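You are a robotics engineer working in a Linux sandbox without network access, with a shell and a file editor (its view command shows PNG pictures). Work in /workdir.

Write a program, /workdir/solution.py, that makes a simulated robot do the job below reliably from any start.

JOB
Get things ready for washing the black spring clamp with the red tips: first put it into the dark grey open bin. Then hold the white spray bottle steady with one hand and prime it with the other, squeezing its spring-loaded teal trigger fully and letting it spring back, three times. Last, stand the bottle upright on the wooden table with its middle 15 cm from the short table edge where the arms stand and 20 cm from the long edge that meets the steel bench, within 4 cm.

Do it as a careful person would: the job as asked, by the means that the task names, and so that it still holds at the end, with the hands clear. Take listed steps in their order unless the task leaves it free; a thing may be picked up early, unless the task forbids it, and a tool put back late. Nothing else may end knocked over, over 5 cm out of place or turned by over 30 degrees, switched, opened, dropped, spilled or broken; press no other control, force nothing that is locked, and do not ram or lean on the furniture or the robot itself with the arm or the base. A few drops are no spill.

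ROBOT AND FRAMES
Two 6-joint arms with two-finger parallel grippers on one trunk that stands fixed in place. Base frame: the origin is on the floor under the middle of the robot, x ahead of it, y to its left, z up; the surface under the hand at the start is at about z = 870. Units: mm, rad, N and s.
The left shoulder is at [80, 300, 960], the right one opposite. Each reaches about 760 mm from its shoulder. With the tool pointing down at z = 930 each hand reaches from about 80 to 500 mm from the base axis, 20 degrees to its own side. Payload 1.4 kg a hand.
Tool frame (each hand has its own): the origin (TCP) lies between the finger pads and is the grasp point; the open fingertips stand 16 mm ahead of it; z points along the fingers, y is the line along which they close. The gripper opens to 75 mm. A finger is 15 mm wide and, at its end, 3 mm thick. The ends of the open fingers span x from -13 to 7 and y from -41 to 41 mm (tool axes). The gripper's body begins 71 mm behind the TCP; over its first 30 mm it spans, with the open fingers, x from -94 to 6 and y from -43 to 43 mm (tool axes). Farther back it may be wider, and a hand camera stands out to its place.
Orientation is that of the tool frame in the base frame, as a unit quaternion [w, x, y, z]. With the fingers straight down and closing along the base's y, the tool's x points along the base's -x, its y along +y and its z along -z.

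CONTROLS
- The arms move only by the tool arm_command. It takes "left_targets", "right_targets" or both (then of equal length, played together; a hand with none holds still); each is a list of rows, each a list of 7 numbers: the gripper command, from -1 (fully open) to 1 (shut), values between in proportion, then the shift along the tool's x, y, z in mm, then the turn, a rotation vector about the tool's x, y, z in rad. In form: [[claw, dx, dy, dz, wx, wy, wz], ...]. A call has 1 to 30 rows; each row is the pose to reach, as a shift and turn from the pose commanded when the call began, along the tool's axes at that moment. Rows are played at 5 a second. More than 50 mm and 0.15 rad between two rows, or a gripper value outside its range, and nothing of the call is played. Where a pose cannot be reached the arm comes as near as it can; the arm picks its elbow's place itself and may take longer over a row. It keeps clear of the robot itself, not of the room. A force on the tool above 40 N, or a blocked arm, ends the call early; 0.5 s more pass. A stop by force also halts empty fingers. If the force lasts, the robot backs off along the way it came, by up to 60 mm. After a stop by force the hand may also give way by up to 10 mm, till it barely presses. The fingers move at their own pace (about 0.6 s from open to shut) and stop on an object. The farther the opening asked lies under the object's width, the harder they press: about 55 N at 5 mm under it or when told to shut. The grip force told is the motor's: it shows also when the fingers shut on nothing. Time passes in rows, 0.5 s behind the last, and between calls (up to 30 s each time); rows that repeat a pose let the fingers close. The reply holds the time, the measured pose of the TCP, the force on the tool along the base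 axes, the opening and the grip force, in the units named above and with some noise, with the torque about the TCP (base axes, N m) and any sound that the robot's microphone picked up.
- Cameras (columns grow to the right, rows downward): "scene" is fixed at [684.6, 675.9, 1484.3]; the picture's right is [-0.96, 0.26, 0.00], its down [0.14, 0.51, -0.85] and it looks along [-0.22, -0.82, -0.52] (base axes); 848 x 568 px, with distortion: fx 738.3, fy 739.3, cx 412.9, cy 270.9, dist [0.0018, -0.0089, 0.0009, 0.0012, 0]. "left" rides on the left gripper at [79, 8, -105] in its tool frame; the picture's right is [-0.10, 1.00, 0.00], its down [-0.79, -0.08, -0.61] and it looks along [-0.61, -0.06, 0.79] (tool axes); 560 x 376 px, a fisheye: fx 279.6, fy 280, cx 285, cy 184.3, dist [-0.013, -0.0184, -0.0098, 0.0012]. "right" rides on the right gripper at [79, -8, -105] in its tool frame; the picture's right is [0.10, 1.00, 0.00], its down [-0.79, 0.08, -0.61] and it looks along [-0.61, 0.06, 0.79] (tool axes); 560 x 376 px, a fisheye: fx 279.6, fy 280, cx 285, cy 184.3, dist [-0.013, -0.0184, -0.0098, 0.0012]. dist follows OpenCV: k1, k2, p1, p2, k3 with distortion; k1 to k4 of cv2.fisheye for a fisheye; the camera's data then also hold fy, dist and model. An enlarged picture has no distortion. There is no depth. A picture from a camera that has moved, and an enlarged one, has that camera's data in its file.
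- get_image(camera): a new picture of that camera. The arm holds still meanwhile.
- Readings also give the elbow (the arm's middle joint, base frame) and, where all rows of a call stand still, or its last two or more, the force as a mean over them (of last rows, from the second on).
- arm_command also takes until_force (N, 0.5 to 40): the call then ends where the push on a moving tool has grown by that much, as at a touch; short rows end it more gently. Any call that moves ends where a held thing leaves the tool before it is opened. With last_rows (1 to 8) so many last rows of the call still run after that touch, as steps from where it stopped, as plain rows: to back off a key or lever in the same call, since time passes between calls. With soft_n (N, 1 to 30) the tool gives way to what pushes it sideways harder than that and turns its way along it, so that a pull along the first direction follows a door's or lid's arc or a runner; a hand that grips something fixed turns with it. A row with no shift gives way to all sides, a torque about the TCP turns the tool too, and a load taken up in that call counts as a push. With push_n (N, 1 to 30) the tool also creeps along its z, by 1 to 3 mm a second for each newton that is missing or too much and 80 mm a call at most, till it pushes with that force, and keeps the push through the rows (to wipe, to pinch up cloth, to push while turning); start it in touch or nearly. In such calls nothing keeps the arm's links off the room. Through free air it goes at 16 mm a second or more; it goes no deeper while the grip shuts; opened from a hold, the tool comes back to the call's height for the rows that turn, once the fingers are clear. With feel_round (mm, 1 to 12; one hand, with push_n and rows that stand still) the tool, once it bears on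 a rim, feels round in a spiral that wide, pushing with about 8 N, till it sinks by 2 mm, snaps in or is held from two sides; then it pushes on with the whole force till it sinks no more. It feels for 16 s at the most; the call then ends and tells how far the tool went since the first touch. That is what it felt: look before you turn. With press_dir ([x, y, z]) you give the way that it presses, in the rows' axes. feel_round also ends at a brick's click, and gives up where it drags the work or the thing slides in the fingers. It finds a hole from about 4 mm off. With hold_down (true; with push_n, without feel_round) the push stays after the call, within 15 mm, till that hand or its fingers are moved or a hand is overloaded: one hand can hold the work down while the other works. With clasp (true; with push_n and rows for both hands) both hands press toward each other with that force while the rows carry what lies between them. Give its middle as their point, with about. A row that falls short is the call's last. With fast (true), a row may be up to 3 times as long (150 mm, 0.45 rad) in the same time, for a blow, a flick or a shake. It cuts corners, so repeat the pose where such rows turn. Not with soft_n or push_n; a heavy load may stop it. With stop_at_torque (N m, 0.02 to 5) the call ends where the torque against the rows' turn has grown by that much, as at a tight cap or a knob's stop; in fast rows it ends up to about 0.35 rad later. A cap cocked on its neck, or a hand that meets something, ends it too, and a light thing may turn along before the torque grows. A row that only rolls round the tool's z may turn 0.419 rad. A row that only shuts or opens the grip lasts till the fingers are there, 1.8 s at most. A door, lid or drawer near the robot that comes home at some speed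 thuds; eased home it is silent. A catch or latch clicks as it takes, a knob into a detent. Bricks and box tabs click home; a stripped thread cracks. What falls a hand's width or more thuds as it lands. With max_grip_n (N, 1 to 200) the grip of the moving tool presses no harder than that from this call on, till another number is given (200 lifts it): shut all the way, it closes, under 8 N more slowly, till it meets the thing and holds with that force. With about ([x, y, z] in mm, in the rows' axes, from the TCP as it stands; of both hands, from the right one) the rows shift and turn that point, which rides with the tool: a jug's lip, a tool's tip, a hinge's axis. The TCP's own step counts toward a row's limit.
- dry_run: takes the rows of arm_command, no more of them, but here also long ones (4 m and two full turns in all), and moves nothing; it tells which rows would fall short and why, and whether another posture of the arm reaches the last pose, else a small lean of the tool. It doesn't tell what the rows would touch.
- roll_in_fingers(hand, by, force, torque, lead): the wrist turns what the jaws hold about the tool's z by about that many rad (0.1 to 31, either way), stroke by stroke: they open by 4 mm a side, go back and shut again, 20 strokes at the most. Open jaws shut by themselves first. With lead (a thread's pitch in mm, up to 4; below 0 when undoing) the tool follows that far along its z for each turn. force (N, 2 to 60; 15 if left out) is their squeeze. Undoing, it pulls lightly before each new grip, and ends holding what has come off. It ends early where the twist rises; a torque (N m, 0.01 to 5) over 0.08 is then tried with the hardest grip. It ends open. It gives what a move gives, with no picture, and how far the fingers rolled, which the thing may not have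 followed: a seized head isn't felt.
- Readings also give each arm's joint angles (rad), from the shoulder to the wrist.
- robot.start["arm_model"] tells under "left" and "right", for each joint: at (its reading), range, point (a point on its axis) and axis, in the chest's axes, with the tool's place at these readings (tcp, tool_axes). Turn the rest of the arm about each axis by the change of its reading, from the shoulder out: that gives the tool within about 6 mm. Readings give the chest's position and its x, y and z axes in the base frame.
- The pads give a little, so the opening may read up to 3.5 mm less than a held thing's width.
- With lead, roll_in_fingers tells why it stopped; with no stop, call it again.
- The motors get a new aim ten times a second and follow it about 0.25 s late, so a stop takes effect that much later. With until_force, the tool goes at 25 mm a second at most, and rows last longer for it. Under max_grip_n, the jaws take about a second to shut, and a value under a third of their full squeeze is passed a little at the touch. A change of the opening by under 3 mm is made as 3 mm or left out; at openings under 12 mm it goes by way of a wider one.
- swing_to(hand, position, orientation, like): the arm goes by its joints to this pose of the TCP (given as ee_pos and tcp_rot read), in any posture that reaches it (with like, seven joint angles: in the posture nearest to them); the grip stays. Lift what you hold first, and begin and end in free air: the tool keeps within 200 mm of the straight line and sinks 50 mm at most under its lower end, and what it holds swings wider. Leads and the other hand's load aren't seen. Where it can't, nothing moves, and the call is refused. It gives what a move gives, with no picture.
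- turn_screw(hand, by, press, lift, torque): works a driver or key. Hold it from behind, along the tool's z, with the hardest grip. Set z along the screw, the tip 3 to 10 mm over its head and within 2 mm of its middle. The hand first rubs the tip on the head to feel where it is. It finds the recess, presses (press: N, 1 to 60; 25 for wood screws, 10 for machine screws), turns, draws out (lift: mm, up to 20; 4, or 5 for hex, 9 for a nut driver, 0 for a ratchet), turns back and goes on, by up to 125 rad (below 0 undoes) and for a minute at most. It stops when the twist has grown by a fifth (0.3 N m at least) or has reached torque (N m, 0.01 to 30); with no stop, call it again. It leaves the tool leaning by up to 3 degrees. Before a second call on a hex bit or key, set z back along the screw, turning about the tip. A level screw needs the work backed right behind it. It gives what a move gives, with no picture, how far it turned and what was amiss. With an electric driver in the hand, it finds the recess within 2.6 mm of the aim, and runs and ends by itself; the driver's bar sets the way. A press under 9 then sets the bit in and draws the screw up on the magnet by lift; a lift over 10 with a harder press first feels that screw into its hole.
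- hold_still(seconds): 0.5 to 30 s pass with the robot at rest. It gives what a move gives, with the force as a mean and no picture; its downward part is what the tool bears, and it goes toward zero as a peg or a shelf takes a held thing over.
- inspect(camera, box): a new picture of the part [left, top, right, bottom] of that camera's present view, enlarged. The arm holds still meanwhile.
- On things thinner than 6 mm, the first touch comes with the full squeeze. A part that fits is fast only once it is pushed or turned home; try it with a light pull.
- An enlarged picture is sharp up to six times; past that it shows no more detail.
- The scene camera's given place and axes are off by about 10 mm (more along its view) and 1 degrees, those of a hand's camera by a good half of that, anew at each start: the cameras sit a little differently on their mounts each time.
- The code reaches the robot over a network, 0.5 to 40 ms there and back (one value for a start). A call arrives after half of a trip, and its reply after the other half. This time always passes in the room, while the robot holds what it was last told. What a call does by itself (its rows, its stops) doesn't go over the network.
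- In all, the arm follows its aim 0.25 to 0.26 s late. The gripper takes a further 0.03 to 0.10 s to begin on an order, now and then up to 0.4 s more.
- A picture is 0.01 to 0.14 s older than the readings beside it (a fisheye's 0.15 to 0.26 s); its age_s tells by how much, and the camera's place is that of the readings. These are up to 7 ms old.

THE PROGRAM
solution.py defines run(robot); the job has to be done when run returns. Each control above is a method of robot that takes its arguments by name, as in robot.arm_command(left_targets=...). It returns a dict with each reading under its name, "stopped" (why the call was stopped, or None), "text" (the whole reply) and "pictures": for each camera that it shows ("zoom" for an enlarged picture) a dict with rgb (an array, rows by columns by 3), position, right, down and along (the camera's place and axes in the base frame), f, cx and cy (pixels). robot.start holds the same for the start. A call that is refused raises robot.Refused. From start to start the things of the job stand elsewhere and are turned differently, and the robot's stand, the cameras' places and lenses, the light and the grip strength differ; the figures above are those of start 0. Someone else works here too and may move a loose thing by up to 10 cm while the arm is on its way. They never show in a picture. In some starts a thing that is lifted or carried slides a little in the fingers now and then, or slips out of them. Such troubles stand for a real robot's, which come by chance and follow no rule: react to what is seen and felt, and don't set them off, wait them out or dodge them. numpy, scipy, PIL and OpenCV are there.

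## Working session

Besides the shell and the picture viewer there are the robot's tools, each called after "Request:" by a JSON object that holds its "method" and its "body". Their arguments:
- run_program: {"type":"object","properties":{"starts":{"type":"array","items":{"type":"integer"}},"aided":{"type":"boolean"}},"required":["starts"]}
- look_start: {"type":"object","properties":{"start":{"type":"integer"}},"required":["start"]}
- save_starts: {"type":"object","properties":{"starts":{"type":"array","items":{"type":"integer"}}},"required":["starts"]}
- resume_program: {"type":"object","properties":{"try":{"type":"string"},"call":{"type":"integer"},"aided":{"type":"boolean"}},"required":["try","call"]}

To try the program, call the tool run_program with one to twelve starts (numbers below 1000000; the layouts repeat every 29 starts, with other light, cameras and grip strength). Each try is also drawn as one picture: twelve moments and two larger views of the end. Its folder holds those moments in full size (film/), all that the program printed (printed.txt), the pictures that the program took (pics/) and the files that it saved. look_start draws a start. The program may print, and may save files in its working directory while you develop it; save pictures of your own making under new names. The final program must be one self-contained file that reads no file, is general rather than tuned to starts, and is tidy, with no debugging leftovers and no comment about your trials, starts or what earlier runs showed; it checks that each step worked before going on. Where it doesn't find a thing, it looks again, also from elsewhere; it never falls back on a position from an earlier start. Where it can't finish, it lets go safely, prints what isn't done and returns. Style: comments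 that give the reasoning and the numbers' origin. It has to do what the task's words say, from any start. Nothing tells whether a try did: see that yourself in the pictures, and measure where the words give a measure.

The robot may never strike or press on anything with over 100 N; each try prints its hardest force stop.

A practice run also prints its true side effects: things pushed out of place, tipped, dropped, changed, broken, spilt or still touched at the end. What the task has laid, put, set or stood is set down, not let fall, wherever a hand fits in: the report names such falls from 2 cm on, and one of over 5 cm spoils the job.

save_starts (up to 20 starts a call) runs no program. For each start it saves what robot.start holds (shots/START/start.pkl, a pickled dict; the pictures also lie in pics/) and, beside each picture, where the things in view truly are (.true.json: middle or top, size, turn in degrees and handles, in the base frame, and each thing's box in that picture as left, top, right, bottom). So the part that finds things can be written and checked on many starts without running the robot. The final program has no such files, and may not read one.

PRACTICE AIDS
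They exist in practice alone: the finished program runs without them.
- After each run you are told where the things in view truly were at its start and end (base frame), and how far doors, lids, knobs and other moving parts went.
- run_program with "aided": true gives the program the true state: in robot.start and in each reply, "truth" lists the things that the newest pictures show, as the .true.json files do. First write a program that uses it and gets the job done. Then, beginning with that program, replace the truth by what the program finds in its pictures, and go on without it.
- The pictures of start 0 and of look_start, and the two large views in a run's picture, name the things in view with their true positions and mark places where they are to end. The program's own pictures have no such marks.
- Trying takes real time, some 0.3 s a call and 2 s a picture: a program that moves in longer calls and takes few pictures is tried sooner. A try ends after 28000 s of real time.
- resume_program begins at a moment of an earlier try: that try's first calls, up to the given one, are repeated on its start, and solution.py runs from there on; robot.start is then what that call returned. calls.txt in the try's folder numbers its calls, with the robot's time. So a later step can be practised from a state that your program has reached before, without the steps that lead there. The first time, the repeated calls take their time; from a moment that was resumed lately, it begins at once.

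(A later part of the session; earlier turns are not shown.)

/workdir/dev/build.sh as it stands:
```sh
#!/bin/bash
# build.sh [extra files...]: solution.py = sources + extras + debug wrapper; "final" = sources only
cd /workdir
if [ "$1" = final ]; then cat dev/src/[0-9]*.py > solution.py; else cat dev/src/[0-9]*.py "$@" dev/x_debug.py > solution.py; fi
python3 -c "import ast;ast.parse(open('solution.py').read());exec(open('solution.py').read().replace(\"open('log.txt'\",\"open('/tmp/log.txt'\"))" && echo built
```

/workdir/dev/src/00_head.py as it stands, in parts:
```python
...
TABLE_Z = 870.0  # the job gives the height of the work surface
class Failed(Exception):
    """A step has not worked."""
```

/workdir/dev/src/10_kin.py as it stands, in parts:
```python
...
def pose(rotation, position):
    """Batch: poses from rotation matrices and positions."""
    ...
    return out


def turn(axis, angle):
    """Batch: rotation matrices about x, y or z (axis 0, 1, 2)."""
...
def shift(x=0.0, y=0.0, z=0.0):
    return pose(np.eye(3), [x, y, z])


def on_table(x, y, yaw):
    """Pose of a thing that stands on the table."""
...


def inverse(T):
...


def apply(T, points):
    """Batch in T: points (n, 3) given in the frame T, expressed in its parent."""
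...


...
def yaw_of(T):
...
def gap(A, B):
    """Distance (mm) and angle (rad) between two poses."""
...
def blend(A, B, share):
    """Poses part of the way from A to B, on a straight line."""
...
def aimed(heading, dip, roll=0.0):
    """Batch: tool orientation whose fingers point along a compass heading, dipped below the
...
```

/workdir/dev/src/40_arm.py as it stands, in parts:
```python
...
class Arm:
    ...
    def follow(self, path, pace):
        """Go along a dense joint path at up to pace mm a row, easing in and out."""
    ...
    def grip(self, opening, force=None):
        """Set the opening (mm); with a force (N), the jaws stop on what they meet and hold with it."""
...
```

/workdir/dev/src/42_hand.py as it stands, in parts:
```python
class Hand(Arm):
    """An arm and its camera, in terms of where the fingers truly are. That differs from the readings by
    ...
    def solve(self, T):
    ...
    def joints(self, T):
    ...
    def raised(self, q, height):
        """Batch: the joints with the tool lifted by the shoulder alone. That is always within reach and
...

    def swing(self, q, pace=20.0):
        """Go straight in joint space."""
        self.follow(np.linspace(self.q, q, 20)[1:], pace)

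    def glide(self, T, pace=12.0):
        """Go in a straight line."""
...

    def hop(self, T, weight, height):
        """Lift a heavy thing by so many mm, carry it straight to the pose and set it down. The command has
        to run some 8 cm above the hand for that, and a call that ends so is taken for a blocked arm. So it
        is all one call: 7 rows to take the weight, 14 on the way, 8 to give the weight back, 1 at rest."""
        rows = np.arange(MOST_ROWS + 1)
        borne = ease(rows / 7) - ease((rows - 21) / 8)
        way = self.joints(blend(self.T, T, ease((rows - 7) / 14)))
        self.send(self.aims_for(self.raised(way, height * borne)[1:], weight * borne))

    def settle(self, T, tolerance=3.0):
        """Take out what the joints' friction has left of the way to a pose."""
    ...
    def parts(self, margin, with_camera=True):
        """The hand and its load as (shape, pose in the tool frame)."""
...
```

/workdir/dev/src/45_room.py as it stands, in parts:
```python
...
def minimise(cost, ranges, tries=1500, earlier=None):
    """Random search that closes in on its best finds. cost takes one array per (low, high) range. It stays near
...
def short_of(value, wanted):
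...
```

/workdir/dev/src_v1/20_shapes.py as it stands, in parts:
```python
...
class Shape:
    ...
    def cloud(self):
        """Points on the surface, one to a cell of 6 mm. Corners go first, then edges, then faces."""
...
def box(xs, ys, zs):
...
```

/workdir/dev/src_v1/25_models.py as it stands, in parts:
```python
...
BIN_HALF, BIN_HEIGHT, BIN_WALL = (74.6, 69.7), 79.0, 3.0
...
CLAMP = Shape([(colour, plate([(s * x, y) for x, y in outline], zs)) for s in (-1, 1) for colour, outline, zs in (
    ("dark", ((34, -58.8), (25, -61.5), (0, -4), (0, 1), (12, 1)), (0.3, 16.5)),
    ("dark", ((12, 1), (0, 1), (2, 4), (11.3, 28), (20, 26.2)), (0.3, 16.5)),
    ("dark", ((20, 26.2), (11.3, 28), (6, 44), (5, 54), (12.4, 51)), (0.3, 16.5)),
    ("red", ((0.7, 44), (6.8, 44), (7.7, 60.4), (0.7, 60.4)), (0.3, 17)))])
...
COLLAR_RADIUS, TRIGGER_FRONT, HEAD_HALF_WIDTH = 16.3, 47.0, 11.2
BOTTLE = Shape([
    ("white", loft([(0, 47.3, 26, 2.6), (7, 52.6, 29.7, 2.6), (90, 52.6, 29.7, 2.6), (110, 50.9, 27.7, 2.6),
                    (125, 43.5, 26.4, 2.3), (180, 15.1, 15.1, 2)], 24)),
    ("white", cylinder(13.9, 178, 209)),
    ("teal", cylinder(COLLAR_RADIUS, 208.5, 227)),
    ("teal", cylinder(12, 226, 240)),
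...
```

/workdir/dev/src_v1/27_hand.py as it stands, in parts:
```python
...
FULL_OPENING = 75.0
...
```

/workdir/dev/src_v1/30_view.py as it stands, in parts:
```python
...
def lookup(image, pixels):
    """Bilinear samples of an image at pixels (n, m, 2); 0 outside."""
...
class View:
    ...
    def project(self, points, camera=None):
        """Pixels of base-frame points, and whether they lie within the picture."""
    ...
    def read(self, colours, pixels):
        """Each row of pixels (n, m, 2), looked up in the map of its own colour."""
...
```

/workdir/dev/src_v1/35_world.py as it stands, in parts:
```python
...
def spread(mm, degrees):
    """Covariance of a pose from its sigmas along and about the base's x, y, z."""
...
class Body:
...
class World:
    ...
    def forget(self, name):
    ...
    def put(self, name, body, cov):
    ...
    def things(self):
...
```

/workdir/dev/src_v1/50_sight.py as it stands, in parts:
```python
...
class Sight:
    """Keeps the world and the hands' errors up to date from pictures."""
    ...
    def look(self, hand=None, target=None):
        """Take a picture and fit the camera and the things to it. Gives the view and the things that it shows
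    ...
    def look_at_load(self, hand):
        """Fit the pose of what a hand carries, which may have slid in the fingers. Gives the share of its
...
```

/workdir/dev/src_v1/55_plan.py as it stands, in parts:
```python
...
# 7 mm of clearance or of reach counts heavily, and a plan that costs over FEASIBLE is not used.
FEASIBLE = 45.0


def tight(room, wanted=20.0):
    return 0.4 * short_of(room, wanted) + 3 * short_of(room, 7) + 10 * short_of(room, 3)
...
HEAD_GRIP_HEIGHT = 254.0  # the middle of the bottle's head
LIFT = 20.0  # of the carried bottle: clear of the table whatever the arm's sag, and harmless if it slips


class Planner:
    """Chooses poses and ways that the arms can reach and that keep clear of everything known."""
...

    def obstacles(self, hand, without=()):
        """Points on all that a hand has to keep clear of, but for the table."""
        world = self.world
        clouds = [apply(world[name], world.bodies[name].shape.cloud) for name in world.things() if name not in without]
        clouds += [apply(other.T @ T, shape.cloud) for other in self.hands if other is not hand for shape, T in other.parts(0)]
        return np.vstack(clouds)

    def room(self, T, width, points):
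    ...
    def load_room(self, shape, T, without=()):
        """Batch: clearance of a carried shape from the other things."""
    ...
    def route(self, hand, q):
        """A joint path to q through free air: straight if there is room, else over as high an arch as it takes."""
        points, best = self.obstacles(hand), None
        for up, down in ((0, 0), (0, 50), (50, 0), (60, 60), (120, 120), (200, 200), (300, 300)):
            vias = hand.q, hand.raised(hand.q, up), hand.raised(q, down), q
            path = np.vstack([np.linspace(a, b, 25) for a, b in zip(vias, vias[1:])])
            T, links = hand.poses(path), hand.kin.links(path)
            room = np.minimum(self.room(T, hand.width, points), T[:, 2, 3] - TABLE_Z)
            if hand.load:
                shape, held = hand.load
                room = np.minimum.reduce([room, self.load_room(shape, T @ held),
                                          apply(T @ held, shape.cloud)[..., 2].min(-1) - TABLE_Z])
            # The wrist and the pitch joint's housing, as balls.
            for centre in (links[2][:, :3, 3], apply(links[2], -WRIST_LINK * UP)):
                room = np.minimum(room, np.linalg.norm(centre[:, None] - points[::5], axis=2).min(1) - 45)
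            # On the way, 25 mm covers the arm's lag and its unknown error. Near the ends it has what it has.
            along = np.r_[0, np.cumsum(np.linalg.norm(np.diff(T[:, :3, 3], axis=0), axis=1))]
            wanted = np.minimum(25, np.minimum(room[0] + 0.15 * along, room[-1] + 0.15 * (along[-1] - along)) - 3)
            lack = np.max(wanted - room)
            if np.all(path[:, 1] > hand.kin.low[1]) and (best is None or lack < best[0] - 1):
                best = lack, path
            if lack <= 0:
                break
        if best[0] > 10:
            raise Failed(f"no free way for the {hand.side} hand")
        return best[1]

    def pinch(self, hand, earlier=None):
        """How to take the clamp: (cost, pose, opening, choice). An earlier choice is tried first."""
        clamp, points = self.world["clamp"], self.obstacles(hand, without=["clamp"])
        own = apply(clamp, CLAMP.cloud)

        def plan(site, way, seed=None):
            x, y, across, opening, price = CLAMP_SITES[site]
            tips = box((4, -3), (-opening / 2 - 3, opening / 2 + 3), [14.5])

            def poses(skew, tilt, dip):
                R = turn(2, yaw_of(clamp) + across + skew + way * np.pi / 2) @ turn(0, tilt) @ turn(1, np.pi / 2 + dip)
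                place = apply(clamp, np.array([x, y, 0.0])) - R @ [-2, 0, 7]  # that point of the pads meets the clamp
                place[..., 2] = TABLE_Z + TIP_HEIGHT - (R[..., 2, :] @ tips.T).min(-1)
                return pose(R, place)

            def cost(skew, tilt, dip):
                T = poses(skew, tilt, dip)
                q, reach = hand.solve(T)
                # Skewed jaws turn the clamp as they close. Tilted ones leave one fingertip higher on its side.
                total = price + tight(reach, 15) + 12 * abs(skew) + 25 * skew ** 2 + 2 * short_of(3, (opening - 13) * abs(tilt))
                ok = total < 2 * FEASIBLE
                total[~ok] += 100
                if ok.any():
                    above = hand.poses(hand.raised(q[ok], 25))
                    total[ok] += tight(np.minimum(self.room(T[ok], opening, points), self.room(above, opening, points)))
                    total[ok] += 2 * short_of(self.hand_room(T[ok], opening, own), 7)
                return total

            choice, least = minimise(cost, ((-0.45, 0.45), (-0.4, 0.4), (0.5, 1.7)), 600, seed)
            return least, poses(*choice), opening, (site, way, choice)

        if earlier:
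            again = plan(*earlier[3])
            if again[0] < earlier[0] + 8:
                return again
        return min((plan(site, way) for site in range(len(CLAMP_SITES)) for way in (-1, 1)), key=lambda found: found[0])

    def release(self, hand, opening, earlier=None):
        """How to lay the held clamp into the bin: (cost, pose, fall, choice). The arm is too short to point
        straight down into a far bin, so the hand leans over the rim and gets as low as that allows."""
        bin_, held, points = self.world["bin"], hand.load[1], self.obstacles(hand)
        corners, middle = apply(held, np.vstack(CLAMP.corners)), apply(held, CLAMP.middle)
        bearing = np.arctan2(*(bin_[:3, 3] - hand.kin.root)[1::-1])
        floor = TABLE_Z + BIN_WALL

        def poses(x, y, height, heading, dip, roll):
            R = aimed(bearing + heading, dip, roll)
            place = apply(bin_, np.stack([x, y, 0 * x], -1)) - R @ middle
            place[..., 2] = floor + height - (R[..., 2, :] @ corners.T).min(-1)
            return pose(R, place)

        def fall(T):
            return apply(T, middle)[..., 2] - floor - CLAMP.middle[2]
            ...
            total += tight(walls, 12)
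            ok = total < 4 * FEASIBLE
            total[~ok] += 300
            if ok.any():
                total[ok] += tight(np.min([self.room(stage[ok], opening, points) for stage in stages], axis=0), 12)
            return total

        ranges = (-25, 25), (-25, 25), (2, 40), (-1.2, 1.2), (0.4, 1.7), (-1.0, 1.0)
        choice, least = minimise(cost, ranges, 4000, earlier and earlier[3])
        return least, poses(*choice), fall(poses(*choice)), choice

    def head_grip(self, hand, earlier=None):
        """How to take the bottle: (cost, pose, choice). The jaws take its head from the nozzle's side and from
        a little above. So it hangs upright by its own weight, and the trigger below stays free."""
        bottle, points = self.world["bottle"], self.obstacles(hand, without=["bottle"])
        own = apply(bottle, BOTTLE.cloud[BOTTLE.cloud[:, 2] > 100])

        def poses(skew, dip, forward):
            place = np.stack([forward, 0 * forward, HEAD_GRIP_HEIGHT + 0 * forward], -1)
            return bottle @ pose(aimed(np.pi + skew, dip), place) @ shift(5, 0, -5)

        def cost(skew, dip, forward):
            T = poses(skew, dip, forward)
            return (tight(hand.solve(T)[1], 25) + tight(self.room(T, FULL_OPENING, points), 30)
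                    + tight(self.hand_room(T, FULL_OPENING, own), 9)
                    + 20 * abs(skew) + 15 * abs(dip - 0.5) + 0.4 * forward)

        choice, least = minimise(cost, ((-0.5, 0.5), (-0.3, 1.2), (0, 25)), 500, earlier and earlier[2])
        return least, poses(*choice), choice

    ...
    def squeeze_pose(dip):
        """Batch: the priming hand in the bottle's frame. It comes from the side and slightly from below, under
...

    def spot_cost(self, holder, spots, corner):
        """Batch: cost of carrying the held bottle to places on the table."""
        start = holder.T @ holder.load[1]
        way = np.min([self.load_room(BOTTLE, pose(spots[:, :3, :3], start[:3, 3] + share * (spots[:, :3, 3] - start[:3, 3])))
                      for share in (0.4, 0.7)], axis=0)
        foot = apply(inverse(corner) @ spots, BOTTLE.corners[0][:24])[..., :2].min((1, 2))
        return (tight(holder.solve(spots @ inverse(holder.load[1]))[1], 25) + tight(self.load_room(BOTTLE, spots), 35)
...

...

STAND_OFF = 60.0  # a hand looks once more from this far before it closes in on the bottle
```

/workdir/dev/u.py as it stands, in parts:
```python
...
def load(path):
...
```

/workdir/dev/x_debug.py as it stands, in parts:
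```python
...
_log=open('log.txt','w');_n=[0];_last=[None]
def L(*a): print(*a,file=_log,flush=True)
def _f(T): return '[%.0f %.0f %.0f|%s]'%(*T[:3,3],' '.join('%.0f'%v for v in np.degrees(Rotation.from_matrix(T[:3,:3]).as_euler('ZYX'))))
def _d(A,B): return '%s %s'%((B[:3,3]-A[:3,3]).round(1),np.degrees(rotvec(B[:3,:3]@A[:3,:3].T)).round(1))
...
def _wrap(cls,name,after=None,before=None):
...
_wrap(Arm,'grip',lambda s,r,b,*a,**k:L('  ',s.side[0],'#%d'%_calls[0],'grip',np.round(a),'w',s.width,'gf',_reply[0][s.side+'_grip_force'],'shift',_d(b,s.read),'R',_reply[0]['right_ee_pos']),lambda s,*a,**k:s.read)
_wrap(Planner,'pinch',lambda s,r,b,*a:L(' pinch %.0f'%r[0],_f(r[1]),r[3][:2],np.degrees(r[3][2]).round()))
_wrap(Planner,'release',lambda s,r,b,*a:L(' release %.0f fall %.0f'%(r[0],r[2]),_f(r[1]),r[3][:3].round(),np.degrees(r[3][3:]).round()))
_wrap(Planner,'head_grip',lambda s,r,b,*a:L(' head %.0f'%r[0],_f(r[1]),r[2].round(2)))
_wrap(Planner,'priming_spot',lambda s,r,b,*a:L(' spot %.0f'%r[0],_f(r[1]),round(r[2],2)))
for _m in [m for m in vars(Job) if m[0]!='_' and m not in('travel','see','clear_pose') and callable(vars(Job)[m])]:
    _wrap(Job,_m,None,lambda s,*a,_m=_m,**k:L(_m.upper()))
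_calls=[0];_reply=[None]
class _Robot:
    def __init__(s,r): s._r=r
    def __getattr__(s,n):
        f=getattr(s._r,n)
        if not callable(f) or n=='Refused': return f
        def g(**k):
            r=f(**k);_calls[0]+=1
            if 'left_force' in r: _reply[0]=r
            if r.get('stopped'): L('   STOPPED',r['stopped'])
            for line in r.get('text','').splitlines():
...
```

```bash
cd /workdir && python3 - <<'E'
p='dev/src/55_plan.py';s=open(p).read()
s=s.replace('''FEASIBLE = 45.0
''','''FEASIBLE = 45.0
# Where a hand is to go and how far open; choice holds the search's own values, for planning again.
Plan = namedtuple("Plan", "cost pose opening choice")
''')
s=s.replace('''LIFT = 20.0  # of the carried bottle: clear of the table whatever the arm's sag, and harmless if it slips
''','''STAND_OFF = 60.0  # the fingers are clear of the bottle from this far back
''')
s=s.replace('''

STAND_OFF = 60.0  # a hand looks once more from this far before it closes in on the bottle
''','')
s=s.replace('''    def obstacles(self, hand, without=()):
        """Points on all that a hand has to keep clear of, but for the table."""
        world = self.world
        clouds = [apply(world[name], world.bodies[name].shape.cloud) for name in world.things() if name not in without]
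        clouds += [apply(other.T @ T, shape.cloud) for other in self.hands if other is not hand for shape, T in other.parts(0)]
        return np.vstack(clouds)
''','''    def obstacles(self, without):
        """Points on all things and hands but the named ones."""
        world = self.world
        clouds = [apply(world[name], world.bodies[name].shape.cloud) for name in world.things() if name not in without]
        clouds += [apply(hand.T @ T, shape.cloud) for hand in self.hands if hand.side not in without for shape, T in hand.parts(0)]
        return np.vstack(clouds + [np.zeros((1, 3))])
''')
s=s.replace("self.obstacles(hand), None","self.obstacles([hand.side]), None")
s=s.replace('self.obstacles(hand, without=["clamp"])','self.obstacles([hand.side, "clamp"])')
s=s.replace('self.obstacles(hand, without=["bottle"])','self.obstacles([hand.side, "bottle"])')
s=s.replace('hand.load[1], self.obstacles(hand)','hand.load[1], self.obstacles([hand.side])')
s=s.replace('''"""How to take the clamp: (cost, pose, opening, choice). An earlier choice is tried first."""''','''"""How to take the clamp. An earlier plan is kept if it is still about as good."""''')
s=s.replace("return least, poses(*choice), opening, (site, way, choice)","return Plan(least, poses(*choice), opening, (site, way, choice))")
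s=s.replace('''plan(*earlier[3])
            if again[0] < earlier[0] + 8:''','''plan(*earlier.choice)
            if again.cost < min(earlier.cost + 8, FEASIBLE):''')
s=s.replace("key=lambda found: found[0])","key=lambda found: found.cost)")
s=s.replace('def release(self, hand, opening, earlier=None):','def release(self, hand, earlier=None):')
s=s.replace('''into the bin: (cost, pose, fall, choice). The''','''into the bin. The''')
s=s.replace('''        floor = TABLE_Z + BIN_WALL
''','''        floor, opening = TABLE_Z + BIN_WALL, min(hand.width + 12, FULL_OPENING)
''')
s=s.replace('''earlier and earlier[3])
        return least, poses(*choice), fall(poses(*choice)), choice''','''earlier and earlier.choice)
        return Plan(least - 0.6 * fall(poses(*choice)) - 0.3 * choice[2], poses(*choice), opening, choice)''')
s=s.replace('''the bottle: (cost, pose, choice). The''','''the bottle. The''')
s=s.replace('''earlier and earlier[2])
        return least, poses(*choice), choice''','''earlier and earlier.choice)
        return Plan(least, poses(*choice), FULL_OPENING, choice)''')
a=s.index('    def spot_cost')
s=s[:a]+'''    def squeeze(self, hand, earlier=None):
        """How to get at the trigger while the other hand holds the head."""
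        bottle = self.world["bottle"]
        points = np.vstack([self.obstacles([hand.side, "bottle"]), apply(bottle, BOTTLE.cloud[BOTTLE.cloud[:, 2] > 226])])

        def cost(dip):
            T = bottle @ self.squeeze_pose(dip)
            return tight(hand.solve(T)[1]) + tight(self.room(T, FULL_OPENING, points), 12) + 5 * abs(dip + 0.2)

        choice, least = minimise(cost, [(-0.45, 0)], 30, earlier and earlier.choice)
        return Plan(least, bottle @ self.squeeze_pose(*choice), FULL_OPENING, choice)

    def spot_cost(self, holder, spots, corner):
        """Batch: cost of carrying the held bottle straight to places on the table."""
        bottle = self.world["bottle"]
        way = np.min([self.load_room(BOTTLE, pose(spots[:, :3, :3], bottle[:3, 3] + share * (spots[:, :3, 3] - bottle[:3, 3])), ["bottle"])
                      for share in (0.25, 0.5, 0.75)], axis=0)
        foot = apply(inverse(corner) @ spots, BOTTLE.corners[0][:24])[..., :2].min((1, 2))
        return (tight(holder.solve(spots @ inverse(bottle) @ holder.T)[1], 25) + tight(self.load_room(BOTTLE, spots, ["bottle"]), 35)
                + tight(way, 25) + tight(foot - 15, 25))

    def priming_spot(self, holder, squeezer, corner, goal):
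        """Where to stand the held bottle so that both hands reach it: the cost and its pose."""
        bottle, points = self.world["bottle"], self.obstacles(["left", "right", "bottle"])

        def poses(x, y, yaw):
            return corner @ pose(turn(2, yaw), np.stack([x, y, 0 * x], -1))

        def cost(x, y, yaw):
            spots = poses(x, y, yaw)
            to_goal, from_here = (np.linalg.norm(spots[:, :3, 3] - place, axis=1) for place in (goal, bottle[:3, 3]))
            # Well off its last place, since standing it there is a later step, but no farther than need be.
            total = self.spot_cost(holder, spots, corner) + short_of(to_goal, 75) + 0.01 * (to_goal + from_here) + 2 * abs(yaw - np.pi)
            for back in (0, -STAND_OFF):
                T = spots @ self.squeeze_pose(-0.25) @ shift(z=back)
                total += tight(squeezer.solve(T)[1], 35) / 2 + tight(self.room(T, FULL_OPENING, points), 30) / 2
            return total

        choice, least = minimise(cost, ((50, 300), (50, 420), (np.pi - 0.6, np.pi + 1.2)), 600)
        return least, poses(*choice)

    def last_spot(self, holder, corner, goal):
        """The held bottle's pose at the goal, turned as suits the arm: the cost and that pose."""
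        def cost(yaw):
            return self.spot_cost(holder, pose(turn(2, yaw), goal), corner) + 5 * abs(yaw - np.pi)

        choice, least = minimise(cost, [(np.pi - 1.2, np.pi + 1.2)], 50)
        return least, pose(turn(2, *choice), goal)

    def viewpoint(self, hand, place):
        """A pose in free air from which the hand's camera looks down on a place as steeply as it can."""
        points, bearing = self.obstacles([hand.side]), np.arctan2(*(place - hand.kin.root)[1::-1])

        def poses(x, y, z, heading, dip, roll):
            return pose(aimed(bearing + heading, dip, roll), place + np.stack([x, y, z], -1) @ turn(2, bearing).T)

        def cost(*values):
            T = poses(*values)
            camera = T @ hand.mount
            x, y, z = apply(inverse(camera), place).T
            eye = camera[:, :3, 3] - place
            # The fingers hide the lower half of the picture, so the place is to show in the upper one.
            outside = short_of(0.55, abs(np.arctan2(x, z))) + short_of(0.1, abs(np.arctan2(y, z) + 0.25))
            return (tight(hand.solve(T)[1]) + 2 * tight(self.room(T, hand.width, points), 40) + 200 * outside
                    + 40 * np.linalg.norm(eye[:, :2], axis=1) / eye[:, 2] + 0.1 * abs(eye[:, 2] - 250) + 4 * abs(values[5]))

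        return poses(*minimise(cost, ((-250, 120), (-120, 120), (130, 330), (-0.7, 0.7), (0.3, 1.6), (-1.6, 1.6)), 3000)[0])
'''
s=s.replace('''        if best[0] > 10:
''','''        if best[0] > 10 or room[-1] < 0:
''')
open(p,'w').write(s)
E
cat > dev/src/60_job.py <<'E'


# ---------------------------------------------------------------- the job
GOAL = np.array([150.0, 200.0, 0.0])  # from the table's short edge and from its bench edge
GOAL_TOLERANCE = 20.0  # half of what is allowed; the rest is for the error in finding the edges
STROKES = 3
TRIES = 4
CLAMP_WEIGHT, BOTTLE_WEIGHT = 1.6, 10.0  # N, from how far they bend the arm
HOP_HEIGHT, HOP_LENGTH = 10.0, 200.0  # low, so that a slip does no harm; short, so that it is unhurried
SQUEEZED = 42.0, 53.0  # opening with the trigger home: 63 from collar to trigger, less 12 to 18 of stroke


def lookout(x, y, heading=0.0, dip=1.3):
    """A hand's pose 16 cm over the near end of the table, from where its camera overlooks it."""
    return pose(aimed(heading, dip), [x, y, TABLE_Z + 160])


class Job:
    """The left hand takes the clamp and works the trigger; the right one holds and carries the bottle."""

    def __init__(self, robot):
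        self.hands = self.left, self.right = Hand(robot, "left"), Hand(robot, "right")
        self.sight = Sight(robot, self.hands)
        self.world = self.sight.world
        self.plan = Planner(self.world, self.hands)
        self.corner = None
        self.picked_at = None
        self.at_bottle = []  # the hands whose fingers are round it
        self.strokes = 0

    # ---- getting about

    def travel(self, hand, T):
        hand.follow(self.plan.route(hand, hand.joints(T)), 22.0 if hand.load else 32.0)

    def clear_of_all(self, hand, T, wanted):
        """T, raised till the hand has the wanted clearance."""
        poses = hand.poses(hand.raised(hand.joints(T), np.arange(0, 300, 10)))
        room = self.plan.room(poses, FULL_OPENING, self.plan.obstacles([hand.side]))
        return poses[np.argmax(np.minimum(room, wanted))]

    def park(self, hand):
        self.travel(hand, self.clear_of_all(hand, lookout(410, hand.kin.root[1]), 30))

    def close_in(self, hand, name, planner, stations):
        """Go toward a thing by stations, each a function of the plan. At each, look at the thing and plan
        anew; if it has been moved meanwhile, begin again with the first. Gives the last plan."""
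        plan, stage = planner(hand), 0
        for _ in range(len(stations) + 4):
            if plan.cost > FEASIBLE:
                raise Failed(f"the {hand.side} hand cannot get at the {name}")
            if stage == len(stations):
                return plan
            self.travel(hand, stations[stage](plan))
            if hand.load:
                self.check_clamp()
            elif abs(hand.width - plan.opening) > 3:
                hand.grip(plan.opening)
            self.see(hand, name)
            earlier, plan = plan, planner(hand, plan)
            distance, angle = gap(earlier.pose, plan.pose)
            kept = distance < 25 and angle < 0.25 and abs(plan.opening - earlier.opening) < 3
            stage = stage + 1 if kept else 0
        raise Failed(f"the {name} does not keep still")

    # ---- looking

    def see(self, hand, name):
        if name not in self.sight.look(hand, name)[1]:
            raise Failed(f"the {name} is not where it was")

    def look_from(self, hand, T, name=None):
        self.travel(hand, self.clear_of_all(hand, T, 30))
        return self.sight.look(hand, name)

    def find_corner(self):
        """Measure the table's corner, which the scene camera does not always see."""
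        self.right.grip(0)  # shut jaws hide less
        for y, heading in ((-230, 0.1), (-150, 0.1), (-330, 0.0)):
            view, shown = self.look_from(self.right, lookout(410, y, heading))
            corner, clarity = table_corner(self.world, view)
            if shown and clarity > 0.45:
                self.corner = corner
                return self.park(self.right)
        raise Failed("the table's edges do not show")

    def seek(self, name):
        """Look for a thing from one place after another."""
        if name in self.sight.look(target=name)[1]:
            return
        for hand, T in ((self.left, lookout(470, 240, -0.15, 1.13)), (self.right, lookout(430, -200, 0.4, 1.13)),
                        (self.left, lookout(560, 380, -0.6, 1.2)), (self.left, lookout(480, 60, -0.3, 1.3))):
            shown = self.look_from(hand, shift(z=60) @ T, name)[1]
            self.park(hand)
            if name in shown:
                return
        raise Failed(f"the {name} is nowhere to be seen")

    def survey(self):
        self.sight.look()
        for hand in self.hands:
            if hand.T[2, 3] < TABLE_Z + 60:
                hand.swing(hand.raised(hand.q, 80))
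        self.find_corner()
        self.look_from(self.left, shift(z=30) @ lookout(500, 240, -0.15, 1.13))

    # ---- the clamp

    def bin_clamp(self):
        if "bin" not in self.world:
            self.seek("bin")
        if not self.left.load:
            if "clamp" not in self.world:
                if self.clamp_is_in_bin():
                    return
                self.seek("clamp")
            self.pick_clamp()
        self.lay_clamp()
        if not self.clamp_is_in_bin():
            raise Failed("the clamp does not show in the bin")

    def pick_clamp(self):
        hand = self.left
        plan = self.close_in(hand, "clamp", self.plan.pinch,
                             (lambda plan: self.clear_of_all(hand, shift(z=50) @ plan.pose @ shift(z=-60), 28),
                              lambda plan: hand.above(plan.pose, 35)))
        hand.glide(hand.above(plan.pose, 25))
        hand.lower(plan.pose, 25)
        hand.settle(plan.pose)
        # Gently at first, so that the clamp turns square to the jaws instead of being flicked away.
        hand.grip(0, 15)
        hand.grip(0, 40)
        if hand.width < 4:
            hand.grip(plan.opening)
            raise Failed("the jaws have missed the clamp")
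        hand.load, hand.weight = (CLAMP, inverse(hand.T) @ self.world["clamp"]), CLAMP_WEIGHT
        self.picked_at = plan
        self.world.forget("clamp")
        hand.swing(hand.raised(hand.q, 70), 12)

    def check_clamp(self):
        """See that the clamp is still in the jaws, and how it sits there now."""
        if self.left.width < 4:
            raise Failed("the clamp has slipped out")
        self.sight.look_at_load(self.left)

    def lay_clamp(self):
        hand = self.left
        self.check_clamp()
        plan = self.close_in(hand, "bin", self.plan.release,
                             (lambda plan: hand.above(plan.pose, 115), lambda plan: hand.above(plan.pose, 90)))
        self.put_down(plan)

    def put_down(self, plan):
        hand = self.left
        self.travel(hand, hand.above(plan.pose, 85))
        hand.lower(plan.pose, 85)
        hand.grip(plan.opening)
        hand.load, hand.weight = None, 0.0
        hand.swing(hand.raised(hand.q, 110), 12)

    def clamp_is_in_bin(self):
        """Whether the red tips show through the bin's opening, to the scene camera or to a hand above it."""
        if red_in_bin(self.world, self.sight.look()[0]):
            return True
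        self.left.grip(0)
        self.travel(self.left, self.plan.viewpoint(self.left, self.world["bin"][:3, 3]))
        return red_in_bin(self.world, self.sight.look(self.left, "bin")[0])

    # ---- the bottle

    def take_bottle(self):
        hand = self.right
        if hand in self.at_bottle:
            return
        if "bottle" not in self.world:
            self.seek("bottle")
        plan = self.close_in(hand, "bottle", self.plan.head_grip,
                             (lambda plan: plan.pose @ shift(z=-STAND_OFF - 40), lambda plan: plan.pose @ shift(z=-STAND_OFF + 20)))
        self.at_bottle.append(hand)
        hand.glide(plan.pose)
        hand.settle(plan.pose)
        # Gently at first, so that the hand gives way rather than the bottle.
        hand.grip(0, 10)
        hand.grip(0, 200)
        self.check_bottle()

    def check_bottle(self):
        if abs(self.right.width - 2 * HEAD_HALF_WIDTH) > 6:
            raise Failed("the bottle's head is not in the jaws")

    def leave_bottle(self, hand):
        if hand in self.at_bottle:
            hand.grip(FULL_OPENING)
            hand.glide(hand.T @ shift(z=-STAND_OFF - 30))
            self.at_bottle.remove(hand)

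    def carry_bottle(self, cost, spot):
        hand, start = self.right, self.world["bottle"]
        if cost > FEASIBLE:
            raise Failed("there is no room for the bottle")
        hops = int(gap(start, spot)[0] / HOP_LENGTH) + 1
        for stop in blend(start, spot, np.arange(1, hops + 1) / hops):
            self.take_bottle()
            held = inverse(hand.T) @ self.world["bottle"]
            try:
                hand.hop(stop @ inverse(held), BOTTLE_WEIGHT, HOP_HEIGHT)
            finally:
                there = hand.T @ held
                self.world.put("bottle", Body(on_table(*there[:2, 3], yaw_of(there)), BOTTLE), spread((8, 8, 0.2), (0.1, 0.1, 4)))
            self.check_bottle()
            self.see(hand, "bottle")
            slid, turned = gap(held, inverse(hand.T) @ self.world["bottle"])
            if slid > 40 or turned > 0.15:
                self.leave_bottle(hand)

    def prime_bottle(self):
        """The bottle stands out of the left hand's reach, so the right one first brings it nearer."""
        self.park(self.left)
        self.take_bottle()
        self.carry_bottle(*self.plan.priming_spot(self.right, self.left, self.corner, apply(self.corner, GOAL)))
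        if self.plan.squeeze(self.left).cost > FEASIBLE / 3:
            self.leave_bottle(self.right)  # a grip taken at full stretch is too flat to leave room under it
        self.take_bottle()
        hand = self.left
        plan = self.close_in(hand, "bottle", self.plan.squeeze,
                             (lambda plan: plan.pose @ shift(z=-STAND_OFF), lambda plan: plan.pose @ shift(z=-30)))
        self.at_bottle.append(hand)
        hand.glide(plan.pose, 8)
        while self.strokes < STROKES:
            hand.settle(plan.pose)
            self.check_bottle()
            # 45 N is well over what a pump takes. This one clicks near the end of its stroke.
            full = "click" in hand.grip(0, 45)["text"] or SQUEEZED[0] < hand.width < SQUEEZED[1]
            self.strokes += full
            hand.grip(FULL_OPENING)
            if not full:
                raise Failed("the trigger has not gone home")
        self.leave_bottle(hand)

    def stand_bottle(self):
        self.park(self.left)
        goal = apply(self.corner, GOAL)
        if np.linalg.norm(self.world["bottle"][:3, 3] - goal) > GOAL_TOLERANCE:
            self.take_bottle()
            self.carry_bottle(*self.plan.last_spot(self.right, self.corner, goal))
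        self.leave_bottle(self.right)
        self.see(self.right, "bottle")
        self.park(self.right)
        self.seek("bottle")
        if np.linalg.norm(self.world["bottle"][:3, 3] - goal) > GOAL_TOLERANCE:
            raise Failed("the bottle stands off its place")

    # ---- when something goes wrong

    def recover(self):
        """Get both hands clear and look over the table again."""
        for hand in self.hands:
            self.leave_bottle(hand)
        hand = self.left
        if hand.width < 4:
            hand.load, hand.weight = None, 0.0
        if hand.T[2, 3] < TABLE_Z + 120:
            hand.swing(hand.raised(hand.q, TABLE_Z + 130 - hand.T[2, 3]), 12)
        self.sight.look()
        for hand in self.hands:
            self.park(hand)
        self.sight.look()

    def give_up(self):
        """A clamp still in hand goes back where it lay."""
        self.recover()
        if self.left.load:
            self.put_down(self.picked_at)
            self.park(self.left)


def succeeds(*actions):
    try:
        for action in actions:
            action()
    except Failed as trouble:
        print(f"Trouble: {trouble}.")
        return False
    return True


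def run(robot):
    job = Job(robot)
    steps = [(job.survey, "finding the table's edges"), (job.bin_clamp, "putting the clamp into the bin"),
             (job.prime_bottle, "priming the bottle"), (job.stand_bottle, "standing the bottle in its place")]
    for done, (step, _) in enumerate(steps):
        if not (succeeds(step) or any(succeeds(job.recover, step) for _ in range(TRIES - 1))):
            succeeds(job.give_up)
            print("Not done: " + "; ".join(words for _, words in steps[done:]) + ".")
            return
    print("Done: the clamp is in the bin, and the bottle is primed and stands in its place.")
E
python3 - <<'E'
p='/workdir/dev/src/42_hand.py';s=open(p).read()
s=s.replace('''    def swing(''','''    def above(self, T, height):
        return self.poses(self.raised(self.joints(T), height))

    def swing(''')
s=s.replace('''    def hop(''','''    def lower(self, T, height):
        """From so far above a pose, line up with it while still in free air, then come down by the shoulder."""
        self.settle(self.above(T, height))
        self.swing(np.r_[self.q[0], self.joints(T)[1], self.q[2:]], 8)

    def hop(''')
open(p,'w').write(s)
p='/workdir/dev/src/36_table.py';s=open(p).read()
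s+='''

def red_in_bin(world, view):
    """Whether something red shows through the bin's opening. The clamp's tips are 15 by 16 mm."""
    cell = 1.5
    opening = box(*[np.arange(BIN_WALL + 3 - half, half - BIN_WALL - 3, cell) for half in BIN_HALF], [BIN_HEIGHT])
    pixels, seen = view.project(apply(world["bin"], opening))
    return np.sum((lookup(view.maps["red"], pixels[None])[0] > 0.5) & seen) * cell ** 2 > 30
'''
open(p,'w').write(s)
p='/workdir/dev/x_debug.py';s=open(p).read()
a=s.index("_wrap(Planner,'pinch'");b=s.index("for _m in")
s=s[:a]+'''_wrap(Planner,'pinch',lambda s,r,b,*a:L(' pinch %.0f'%r[0],_f(r[1]),r[3][:2],np.degrees(r[3][2]).round()))
_wrap(Planner,'release',lambda s,r,b,h,*a:L(' release %.0f fall %.0f'%(r[0],apply(r[1]@h.load[1],CLAMP.middle)[2]-TABLE_Z-11.5),_f(r[1]),r[3][:3].round(),np.degrees(r[3][3:]).round()))
_wrap(Planner,'head_grip',lambda s,r,b,*a:L(' head %.0f'%r[0],_f(r[1]),r[3].round(2)))
_wrap(Planner,'squeeze',lambda s,r,b,*a:L(' squeeze %.0f'%r[0],_f(r[1]),r[3].round(2)))
_wrap(Planner,'priming_spot',lambda s,r,b,*a:L(' spot %.0f'%r[0],_f(r[1])))
_wrap(Planner,'last_spot',lambda s,r,b,*a:L(' last %.0f'%r[0],_f(r[1])))
_wrap(Hand,'hop',lambda s,r,b,T,*a:L('   r #%d hop %.0f'%(_calls[0],gap(b,s.T)[0]),_f(s.T),'miss',_d(T,s.T),'w',s.width),lambda s,*a:s.T)
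_tc=table_corner
def table_corner(w,v):
    r=_tc(w,v);L(' corner',_f(r[0]),round(r[1],2));return r
_rb=red_in_bin
def red_in_bin(w,v):
    r=_rb(w,v);L(' red',r);return r
_print=print
def print(*a): L('>>>',*a);_print(*a)
'''+s[b:]
s=s.replace("m not in('travel','see','clear_pose')","m not in('travel','see','clear_of_all','close_in','look_from','check_bottle','check_clamp','park')")
open(p,'w').write(s)
E
dev/build.sh
```

```text
built
```

```bash
cd /workdir && python3 - <<'E'
p='dev/src/60_job.py';s=open(p).read()
s=s.replace('''            slid, turned = gap(held, inverse(hand.T) @ self.world["bottle"])
            if slid > 40 or turned > 0.15:
                self.leave_bottle(hand)
''','''            if gap(self.world["bottle"] @ inverse(held), hand.T)[0] > 6:
                self.leave_bottle(hand)  # it has slid in the jaws, and is to be taken anew
''')
open(p,'w').write(s)
E
dev/build.sh
```

```text
built
```

Request:
{"method": "run_program", "body": {"starts": [25]}}

```text
start 25: the program crashed; ended at 0 s after 0 calls; force stops 0; side effects: none; picture: runs/018_start25/film.png
truly, at the start (base frame, mm): spring clamp middle [691.0, 274.0, 879.0], turned 80.0 degrees; parts bin middle [723.0, 48.0, 910.0], turned 52.0 degrees; spray bottle middle [668.0, -120.0, 1005.0], turned 0.0 degrees; spray bottle trigger middle [631.0, -120.0, 1095.0], turned to -0.0 degrees (shut 0.0, open 20.0); work table middle [2000.0, 140.0, 435.0], turned 0.0 degrees; hold-down block middle [560.0, 279.0, 900.0], turned 10.0 degrees; routing jig middle [570.0, 555.0, 895.0], turned -2.0 degrees; hold-down block middle [750.0, 364.0, 900.0], turned 170.0 degrees; parts tub middle [795.0, 254.0, 895.0], turned 3.0 degrees; wood screw middle [812.0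, -235.0, 873.0], turned 30.0 degrees; hex nut middle [820.0, -270.0, 874.0], turned 20.0 degrees; hex nut middle [817.0, -200.0, 874.0], turned 0.0 degrees
truly, at the end (base frame, mm): spring clamp middle [691.0, 274.0, 879.0], turned 80.0 degrees; parts bin middle [723.0, 48.0, 910.0], turned 52.0 degrees; spray bottle middle [668.0, -120.0, 1005.0], turned 0.0 degrees; spray bottle trigger middle [631.0, -120.0, 1095.0], turned to -0.0 degrees (shut 0.0, open 20.0); work table middle [2000.0, 140.0, 435.0], turned 0.0 degrees; hold-down block middle [560.0, 279.0, 900.0], turned 10.0 degrees; routing jig middle [570.0, 555.0, 895.0], turned -2.0 degrees; hold-down block middle [750.0, 364.0, 900.0], turned 170.0 degrees; parts tub middle [795.0, 254.0, 895.0], turned 3.0 degrees; wood screw middle [812.0, -235.0, 873.0], turned 30.0 degrees; hex nut middle [820.0, -270.0, 874.0], turned 20.0 degrees; hex nut middle [817.0, -200.0, 874.0], turned 0.0 degrees
truly, parts that move: spray bottle trigger turns from 0 (shut) to 20 (open) degrees: -0 at the start, -0 to -0 on the way, -0 at the end
Traceback (most recent call last):
  File "solution.py", line 1704, in run
    try: _run(_Robot(robot))
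         ~~~~^^^^^^^^^^^^^^^
  File "solution.py", line 1626, in run
    if not (succeeds(step) or any(succeeds(job.recover, step) for _ in range(TRIES - 1))):
            ~~~~~~~~^^^^^^
  File "solution.py", line 1614, in succeeds
    action()
    ~~~~~~^^
  File "solution.py", line 1652, in g
    b=before(self,*a,**k) if before else None
      ~~~~~~^^^^^^^^^^^^^
  File "solution.py", line 1685, in <lambda>
    _wrap(Job,_m,None,lambda s,*a,_m=_m,**k:L(_m.upper()))
                                            ~^^^^^^^^^^^^
  File "solution.py", line 1636, in L
    def L(*a): print(*a,file=_log,flush=True)
               ~~~~~^^^^^^^^^^^^^^^^^^^^^^^^^
TypeError: print() got an unexpected keyword argument 'file'

During handling of the above exception, another exception occurred:

Traceback (most recent call last):
  File "solution.py", line 1705, in run
    except Exception: L(traceback.format_exc()[-900:]);print('EXC',traceback.format_exc()[-200:])
                      ~^^^^^^^^^^^^^^^^^^^^^^^^^^^^^^^
  File "solution.py", line 1636, in L
    def L(*a): print(*a,file=_log,flush=True)
               ~~~~~^^^^^^^^^^^^^^^^^^^^^^^^^
TypeError: print() got an unexpected keyword argument 'file'
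```

```bash
cd /workdir && python3 - <<'E'
p='dev/x_debug.py';s=open(p).read()
s=s.replace("def L(*a): print(*a,file=_log,flush=True)","def L(*a): _log.write(' '.join(map(str,a))+'\\n');_log.flush()")
open(p,'w').write(s)
E
grep -n "def L" dev/x_debug.py; dev/build.sh; ls runs | tail -3
```

```text
6:def L(*a): _log.write(' '.join(map(str,a))+'\n');_log.flush()
built
016_start3
017_start3
018_start25
```

Request:
{"method": "run_program", "body": {"starts": [25]}}

```text
start 25: the program ran to its end; ended at 98 s after 48 calls; force stops 0; side effects: none; picture: runs/019_start25/film.png
truly, at the start (base frame, mm): spring clamp middle [691.0, 274.0, 879.0], turned 80.0 degrees; parts bin middle [723.0, 48.0, 910.0], turned 52.0 degrees; spray bottle middle [668.0, -120.0, 1005.0], turned 0.0 degrees; spray bottle trigger middle [631.0, -120.0, 1095.0], turned to -0.0 degrees (shut 0.0, open 20.0); work table middle [2000.0, 140.0, 435.0], turned 0.0 degrees; hold-down block middle [560.0, 279.0, 900.0], turned 10.0 degrees; routing jig middle [570.0, 555.0, 895.0], turned -2.0 degrees; hold-down block middle [750.0, 364.0, 900.0], turned 170.0 degrees; parts tub middle [795.0, 254.0, 895.0], turned 3.0 degrees; wood screw middle [812.0, -235.0, 873.0], turned 30.0 degrees; hex nut middle [820.0, -270.0, 874.0], turned 20.0 degrees; hex nut middle [817.0, -200.0, 874.0], turned 0.0 degrees
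truly, at the end (base frame, mm): spring clamp middle [703.0, 272.0, 879.0], turned 71.0 degrees; parts bin middle [723.0, 48.0, 910.0], turned 52.0 degrees; spray bottle middle [668.0, -120.0, 1005.0], turned 0.0 degrees; spray bottle trigger middle [631.0, -120.0, 1095.0], turned to -0.0 degrees (shut 0.0, open 20.0); work table middle [2000.0, 140.0, 435.0], turned 0.0 degrees; hold-down block middle [560.0, 279.0, 900.0], turned 10.0 degrees; routing jig middle [570.0, 555.0, 895.0], turned -2.0 degrees; hold-down block middle [750.0, 364.0, 900.0], turned 170.0 degrees; parts tub middle [806.0, 251.0, 895.0], turned -2.0 degrees; wood screw middle [812.0, -235.0, 873.0], turned 30.0 degrees; hex nut middle [820.0, -270.0, 874.0], turned 20.0 degrees; hex nut middle [817.0, -200.0, 874.0], turned 0.0 degrees
truly, parts that move: spray bottle trigger turns from 0 (shut) to 20 (open) degrees: -0 at the start, -0 to -0 on the way, -0 at the end
Trouble: the left hand cannot get at the bin.
Trouble: the left hand cannot get at the bin.
Trouble: the left hand cannot get at the bin.
Trouble: the left hand cannot get at the bin.
Not done: putting the clamp into the bin; priming the bottle; standing the bottle in its place.
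```

```bash
cd /workdir && cut -c1-200 runs/019_start25/log.txt | head -48; echo ...; tail -22 runs/019_start25/log.txt | cut -c1-200
```

```text
SURVEY
 look 1 scene None bo 97/379 bi 58/255 tu 97/155 bl 100/81 bl 96/78 cl 94/130  
   NEW bottle [662 -104 870|-180 -0 -0]
   NEW bin [714 66 870|51 -0 -0]
   NEW tub [786 281 870|5 -0 -0]
   NEW block1 [547 302 870|11 0 -0]
   NEW block2 [739 392 870|171 -0 0]
   NEW clamp [679 299 870|81 -0 -0]
   l #2 move 84 [407 298 969|179 15 -180] miss [ 0.2 -0.4  1.9] [ 0.1 -0.2 -0.1] F [3. 0. 0.] w 75.0
   r #3 move 81 [406 -301 966|180 15 180] miss [ 0.3 -0.2 -0.6] [ 0.1 -0.1 -0. ] F [ 1.  0. -1.] w 75.0
FIND_CORNER
   r #4 grip [0] w 0.0 gf 38.5 shift [-0.3  0.2  1.9] [ 0.  -0.2 -0.1] R [405.9, -300.4, 967.6]
   r #5 move 94 [409 -230 1029|-175 15 180] miss [-0.8  0.2 -0.8] [ 0.3  0.1 -0.4] F [-3. -2. -2.] w 0.0
 look 2 right None bo 100/47 bi 98/190 tu 86/66 bl 90/61 bl 99/52 cl 90/64 err [-5.2  9.  -0.1] [ 1.7 -1.2  1.9] 
 corner [449 -394 870|1 0 0] 0.91
   r #7 move 81 [410 -301 1029|-180 15 -180] miss [-0.3 -1.1 -0.7] [-0.3  0.1  0.1] F [-4.  2. -3.] w 0.0
   l #8 move 142 [500 240 1059|171 25 180] miss [ 0.  -0.4 -1.4] [ 0.2  0.5 -0.4] F [-6.  1. -4.] w 75.0
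 look 3 left None bo 83/229 bi 93/245 tu 100/104 bl 97/125 bl 100/59 cl 93/156 err [-5.2 14.8 -1.8] [-0.4  0.4  1.6] 
   NEW tub [795 271 870|4 0 -0]
   NEW block2 [748 381 870|171 -0 0]
   NEW clamp [689 289 870|80 -0 -0]
BIN_CLAMP
PICK_CLAMP
 pinch 4 [660 296 888|156 39 -176] (3, -1) [ 0. -3. 51.]
   l #10 move 158 [630 316 987|156 40 -176] miss [2.1 0.4 2.2] [ 0.2 -0.6  0.1] F [-10.  -1.  -3.] w 75.0
   l #11 grip [62] w 62.1 gf 0.1 shift [ 0.5 -0.2 -0.2] [-0.2  0.  -0.2] R [414.1, -310.8, 1029.9]
 look 4 left clamp bo 78/225 bi 97/276 tu 93/214 bl 100/46 bl 100/138 cl 96/219 err [-3.  12.9 -2.4] [-0.4  0.9  1.1] [690 288 870|80 -0 -0]
 pinch 4 [661 295 888|157 39 -176] (3, -1) [ 1. -3. 50.]
   l #13 move 78 [664 295 923|156 42 -177] miss [-0.1  0.  -0.4] [0.  0.5 0.1] F [-3.  1.  1.] w 62.1
 look 5 left clamp bo 62/185 bi 92/304 tu 93/184 bl 97/31 bl 92/133 cl 97/161 err [-2.6 15.5 -3.1] [-0.5  0.9  1.3] [690 288 870|80 -0 -0]
 pinch 4 [661 294 888|157 39 -176] (3, -1) [ 1. -3. 50.]
   l #15 move 14 [662 294 909|156 41 -177] miss [-1.  -0.9 -4. ] [-0.1  0.3 -0.1] F [-2.  0. -2.] w 62.1
   l #16 move 9 [664 295 917|156 42 -177] miss [0.5 0.4 4.3] [ 0.1 -0.2  0.2] F [-3.  0. -2.] w 62.1
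   l #17 move 3 [664 294 915|156 42 -177] miss [ 1.  -0.6  1.9] [ 0.  -0.3 -0.1] F [7. 0. 2.] w 62.1
   l #18 move 29 [661 293 887|157 39 -176] miss [-1.  -0.6 -4.7] [0.3 0.1 0.1] F [-8.  0.  0.] w 62.1
   l #19 grip [ 0 15] w 44.7 gf 11.1 shift [ 2.4  0.5 -0.2] [ 0.  -0.2  0.2] R [414.4, -311.1, 1029.8]
   l #20 grip [ 0 40] w 42.3 gf 39.1 shift [0.7 0.1 0.6] [-0.  -0.3 -0.1] R [414.4, -311.1, 1029.8]
   l #21 move 66 [664 295 953|154 45 180] miss [-4.9  0.9 -4.2] [0.1 1.4 0. ] F [7. 0. 1.] w 42.3
LAY_CLAMP
 load 6 0.76 [ 1.5 -4.2  2.7] [ 0.3  0.1 -7.4] w 42.3 [692 284 941|73 -2 -5]
 release 112 fall 17 [676 61 901|-128 37 -131] [-3. 21.  2.] [  9.  31. -45.]
>>> Trouble: the left hand cannot get at the bin.
RECOVER
LEAVE_BOTTLE
LEAVE_BOTTLE
   l #23 move 50 [662 295 1003|152 49 177] miss [-0.1 -0.3  3. ] [-0.  -0.2 -0. ] F [8. 1. 1.] w 42.3
 look 7 scene None bo 98/404 bi 52/225 tu 98/152 bl 100/59 bl 94/42  
   l #25 move 248 [409 299 1032|-180 16 -180] miss [-1.  -1.2  2.5] [-0.1 -0.3  0.1] F [ 5. -0.  1.] w 42.3
...
BIN_CLAMP
LAY_CLAMP
 load 15 0.94 [ 0.1 -0.1 -0.1] [-0.  -0.1 -0.1] w 42.3 [430 302 1005|96 -6 24]
 release 111 fall 17 [674 61 901|-135 38 -135] [-4. 21.  2.] [  7.  34. -43.]
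>>> Trouble: the left hand cannot get at the bin.
GIVE_UP
RECOVER
LEAVE_BOTTLE
LEAVE_BOTTLE
 look 16 scene None bo 97/404 bi 54/222 tu 97/151 bl 100/59 bl 96/81  
   l #40 move 2 [411 300 1030|180 16 -180] miss [ 0.8  0.  -0.2] [-0.  -0.  -0.1] F [ 1. -0.  0.] w 42.3
   r #41 move 1 [410 -300 1028|-180 15 -180] miss [-0.4  0.3 -2.2] [-0.1  0.4  0.2] F [-3. -1. -2.] w 0.0
 look 17 scene None bo 97/403 bi 51/216 tu 97/152 bl 100/59 bl 96/81  
PUT_DOWN
   l #43 move 254 [668 294 981|153 48 178] miss [ 2.6 -0.8  8.3] [ 0.1 -1.2  0.2] F [-8.  0. -3.] w 42.3
   l #44 move 9 [666 294 972|153 47 179] miss [ 1.4  0.6 -1.2] [-0.3 -0.1 -0.3] F [-2. -1. -0.] w 42.3
   l #45 move 63 [673 295 910|155 43 -178] miss [10.7  0.6 21.7] [ 0.2 -4.1 -0.4] F [-3. -1.  2.] w 41.7
   l #46 grip [62] w 61.8 gf 0.2 shift [-3.5 -0.2 -5.5] [-0.1  1.  -0. ] R [413.9, -309.1, 1028.4]
   l #47 move 107 [666 295 1011|151 51 176] miss [-3.7  0.4 -2.8] [-0.1  1.5  0.1] F [8. 1. 2.] w 61.8
   l #48 move 249 [410 298 1030|-180 16 -180] miss [ 0.1 -1.7  0.2] [-0.1 -0.  -0. ] F [4. 0. 2.] w 61.8
>>> Not done: putting the clamp into the bin; priming the bottle; standing the bottle in its place.
cpu 25
```

```bash
cd /workdir && cat > dev/x_fall.py <<'E'

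def _put(self, plan):
    hand = self.left
    self.travel(hand, hand.above(plan.pose, 85))
    hand.lower(hand.above(plan.pose, 40), 45)
    hand.grip(plan.opening)
    hand.load, hand.weight = None, 0.0
    hand.swing(hand.raised(hand.q, 70), 12)
Job.put_down=_put
def run(robot):
    job=Job(robot);job.survey();job.bin_clamp()
E
dev/build.sh dev/x_fall.py
```

```text
built
```

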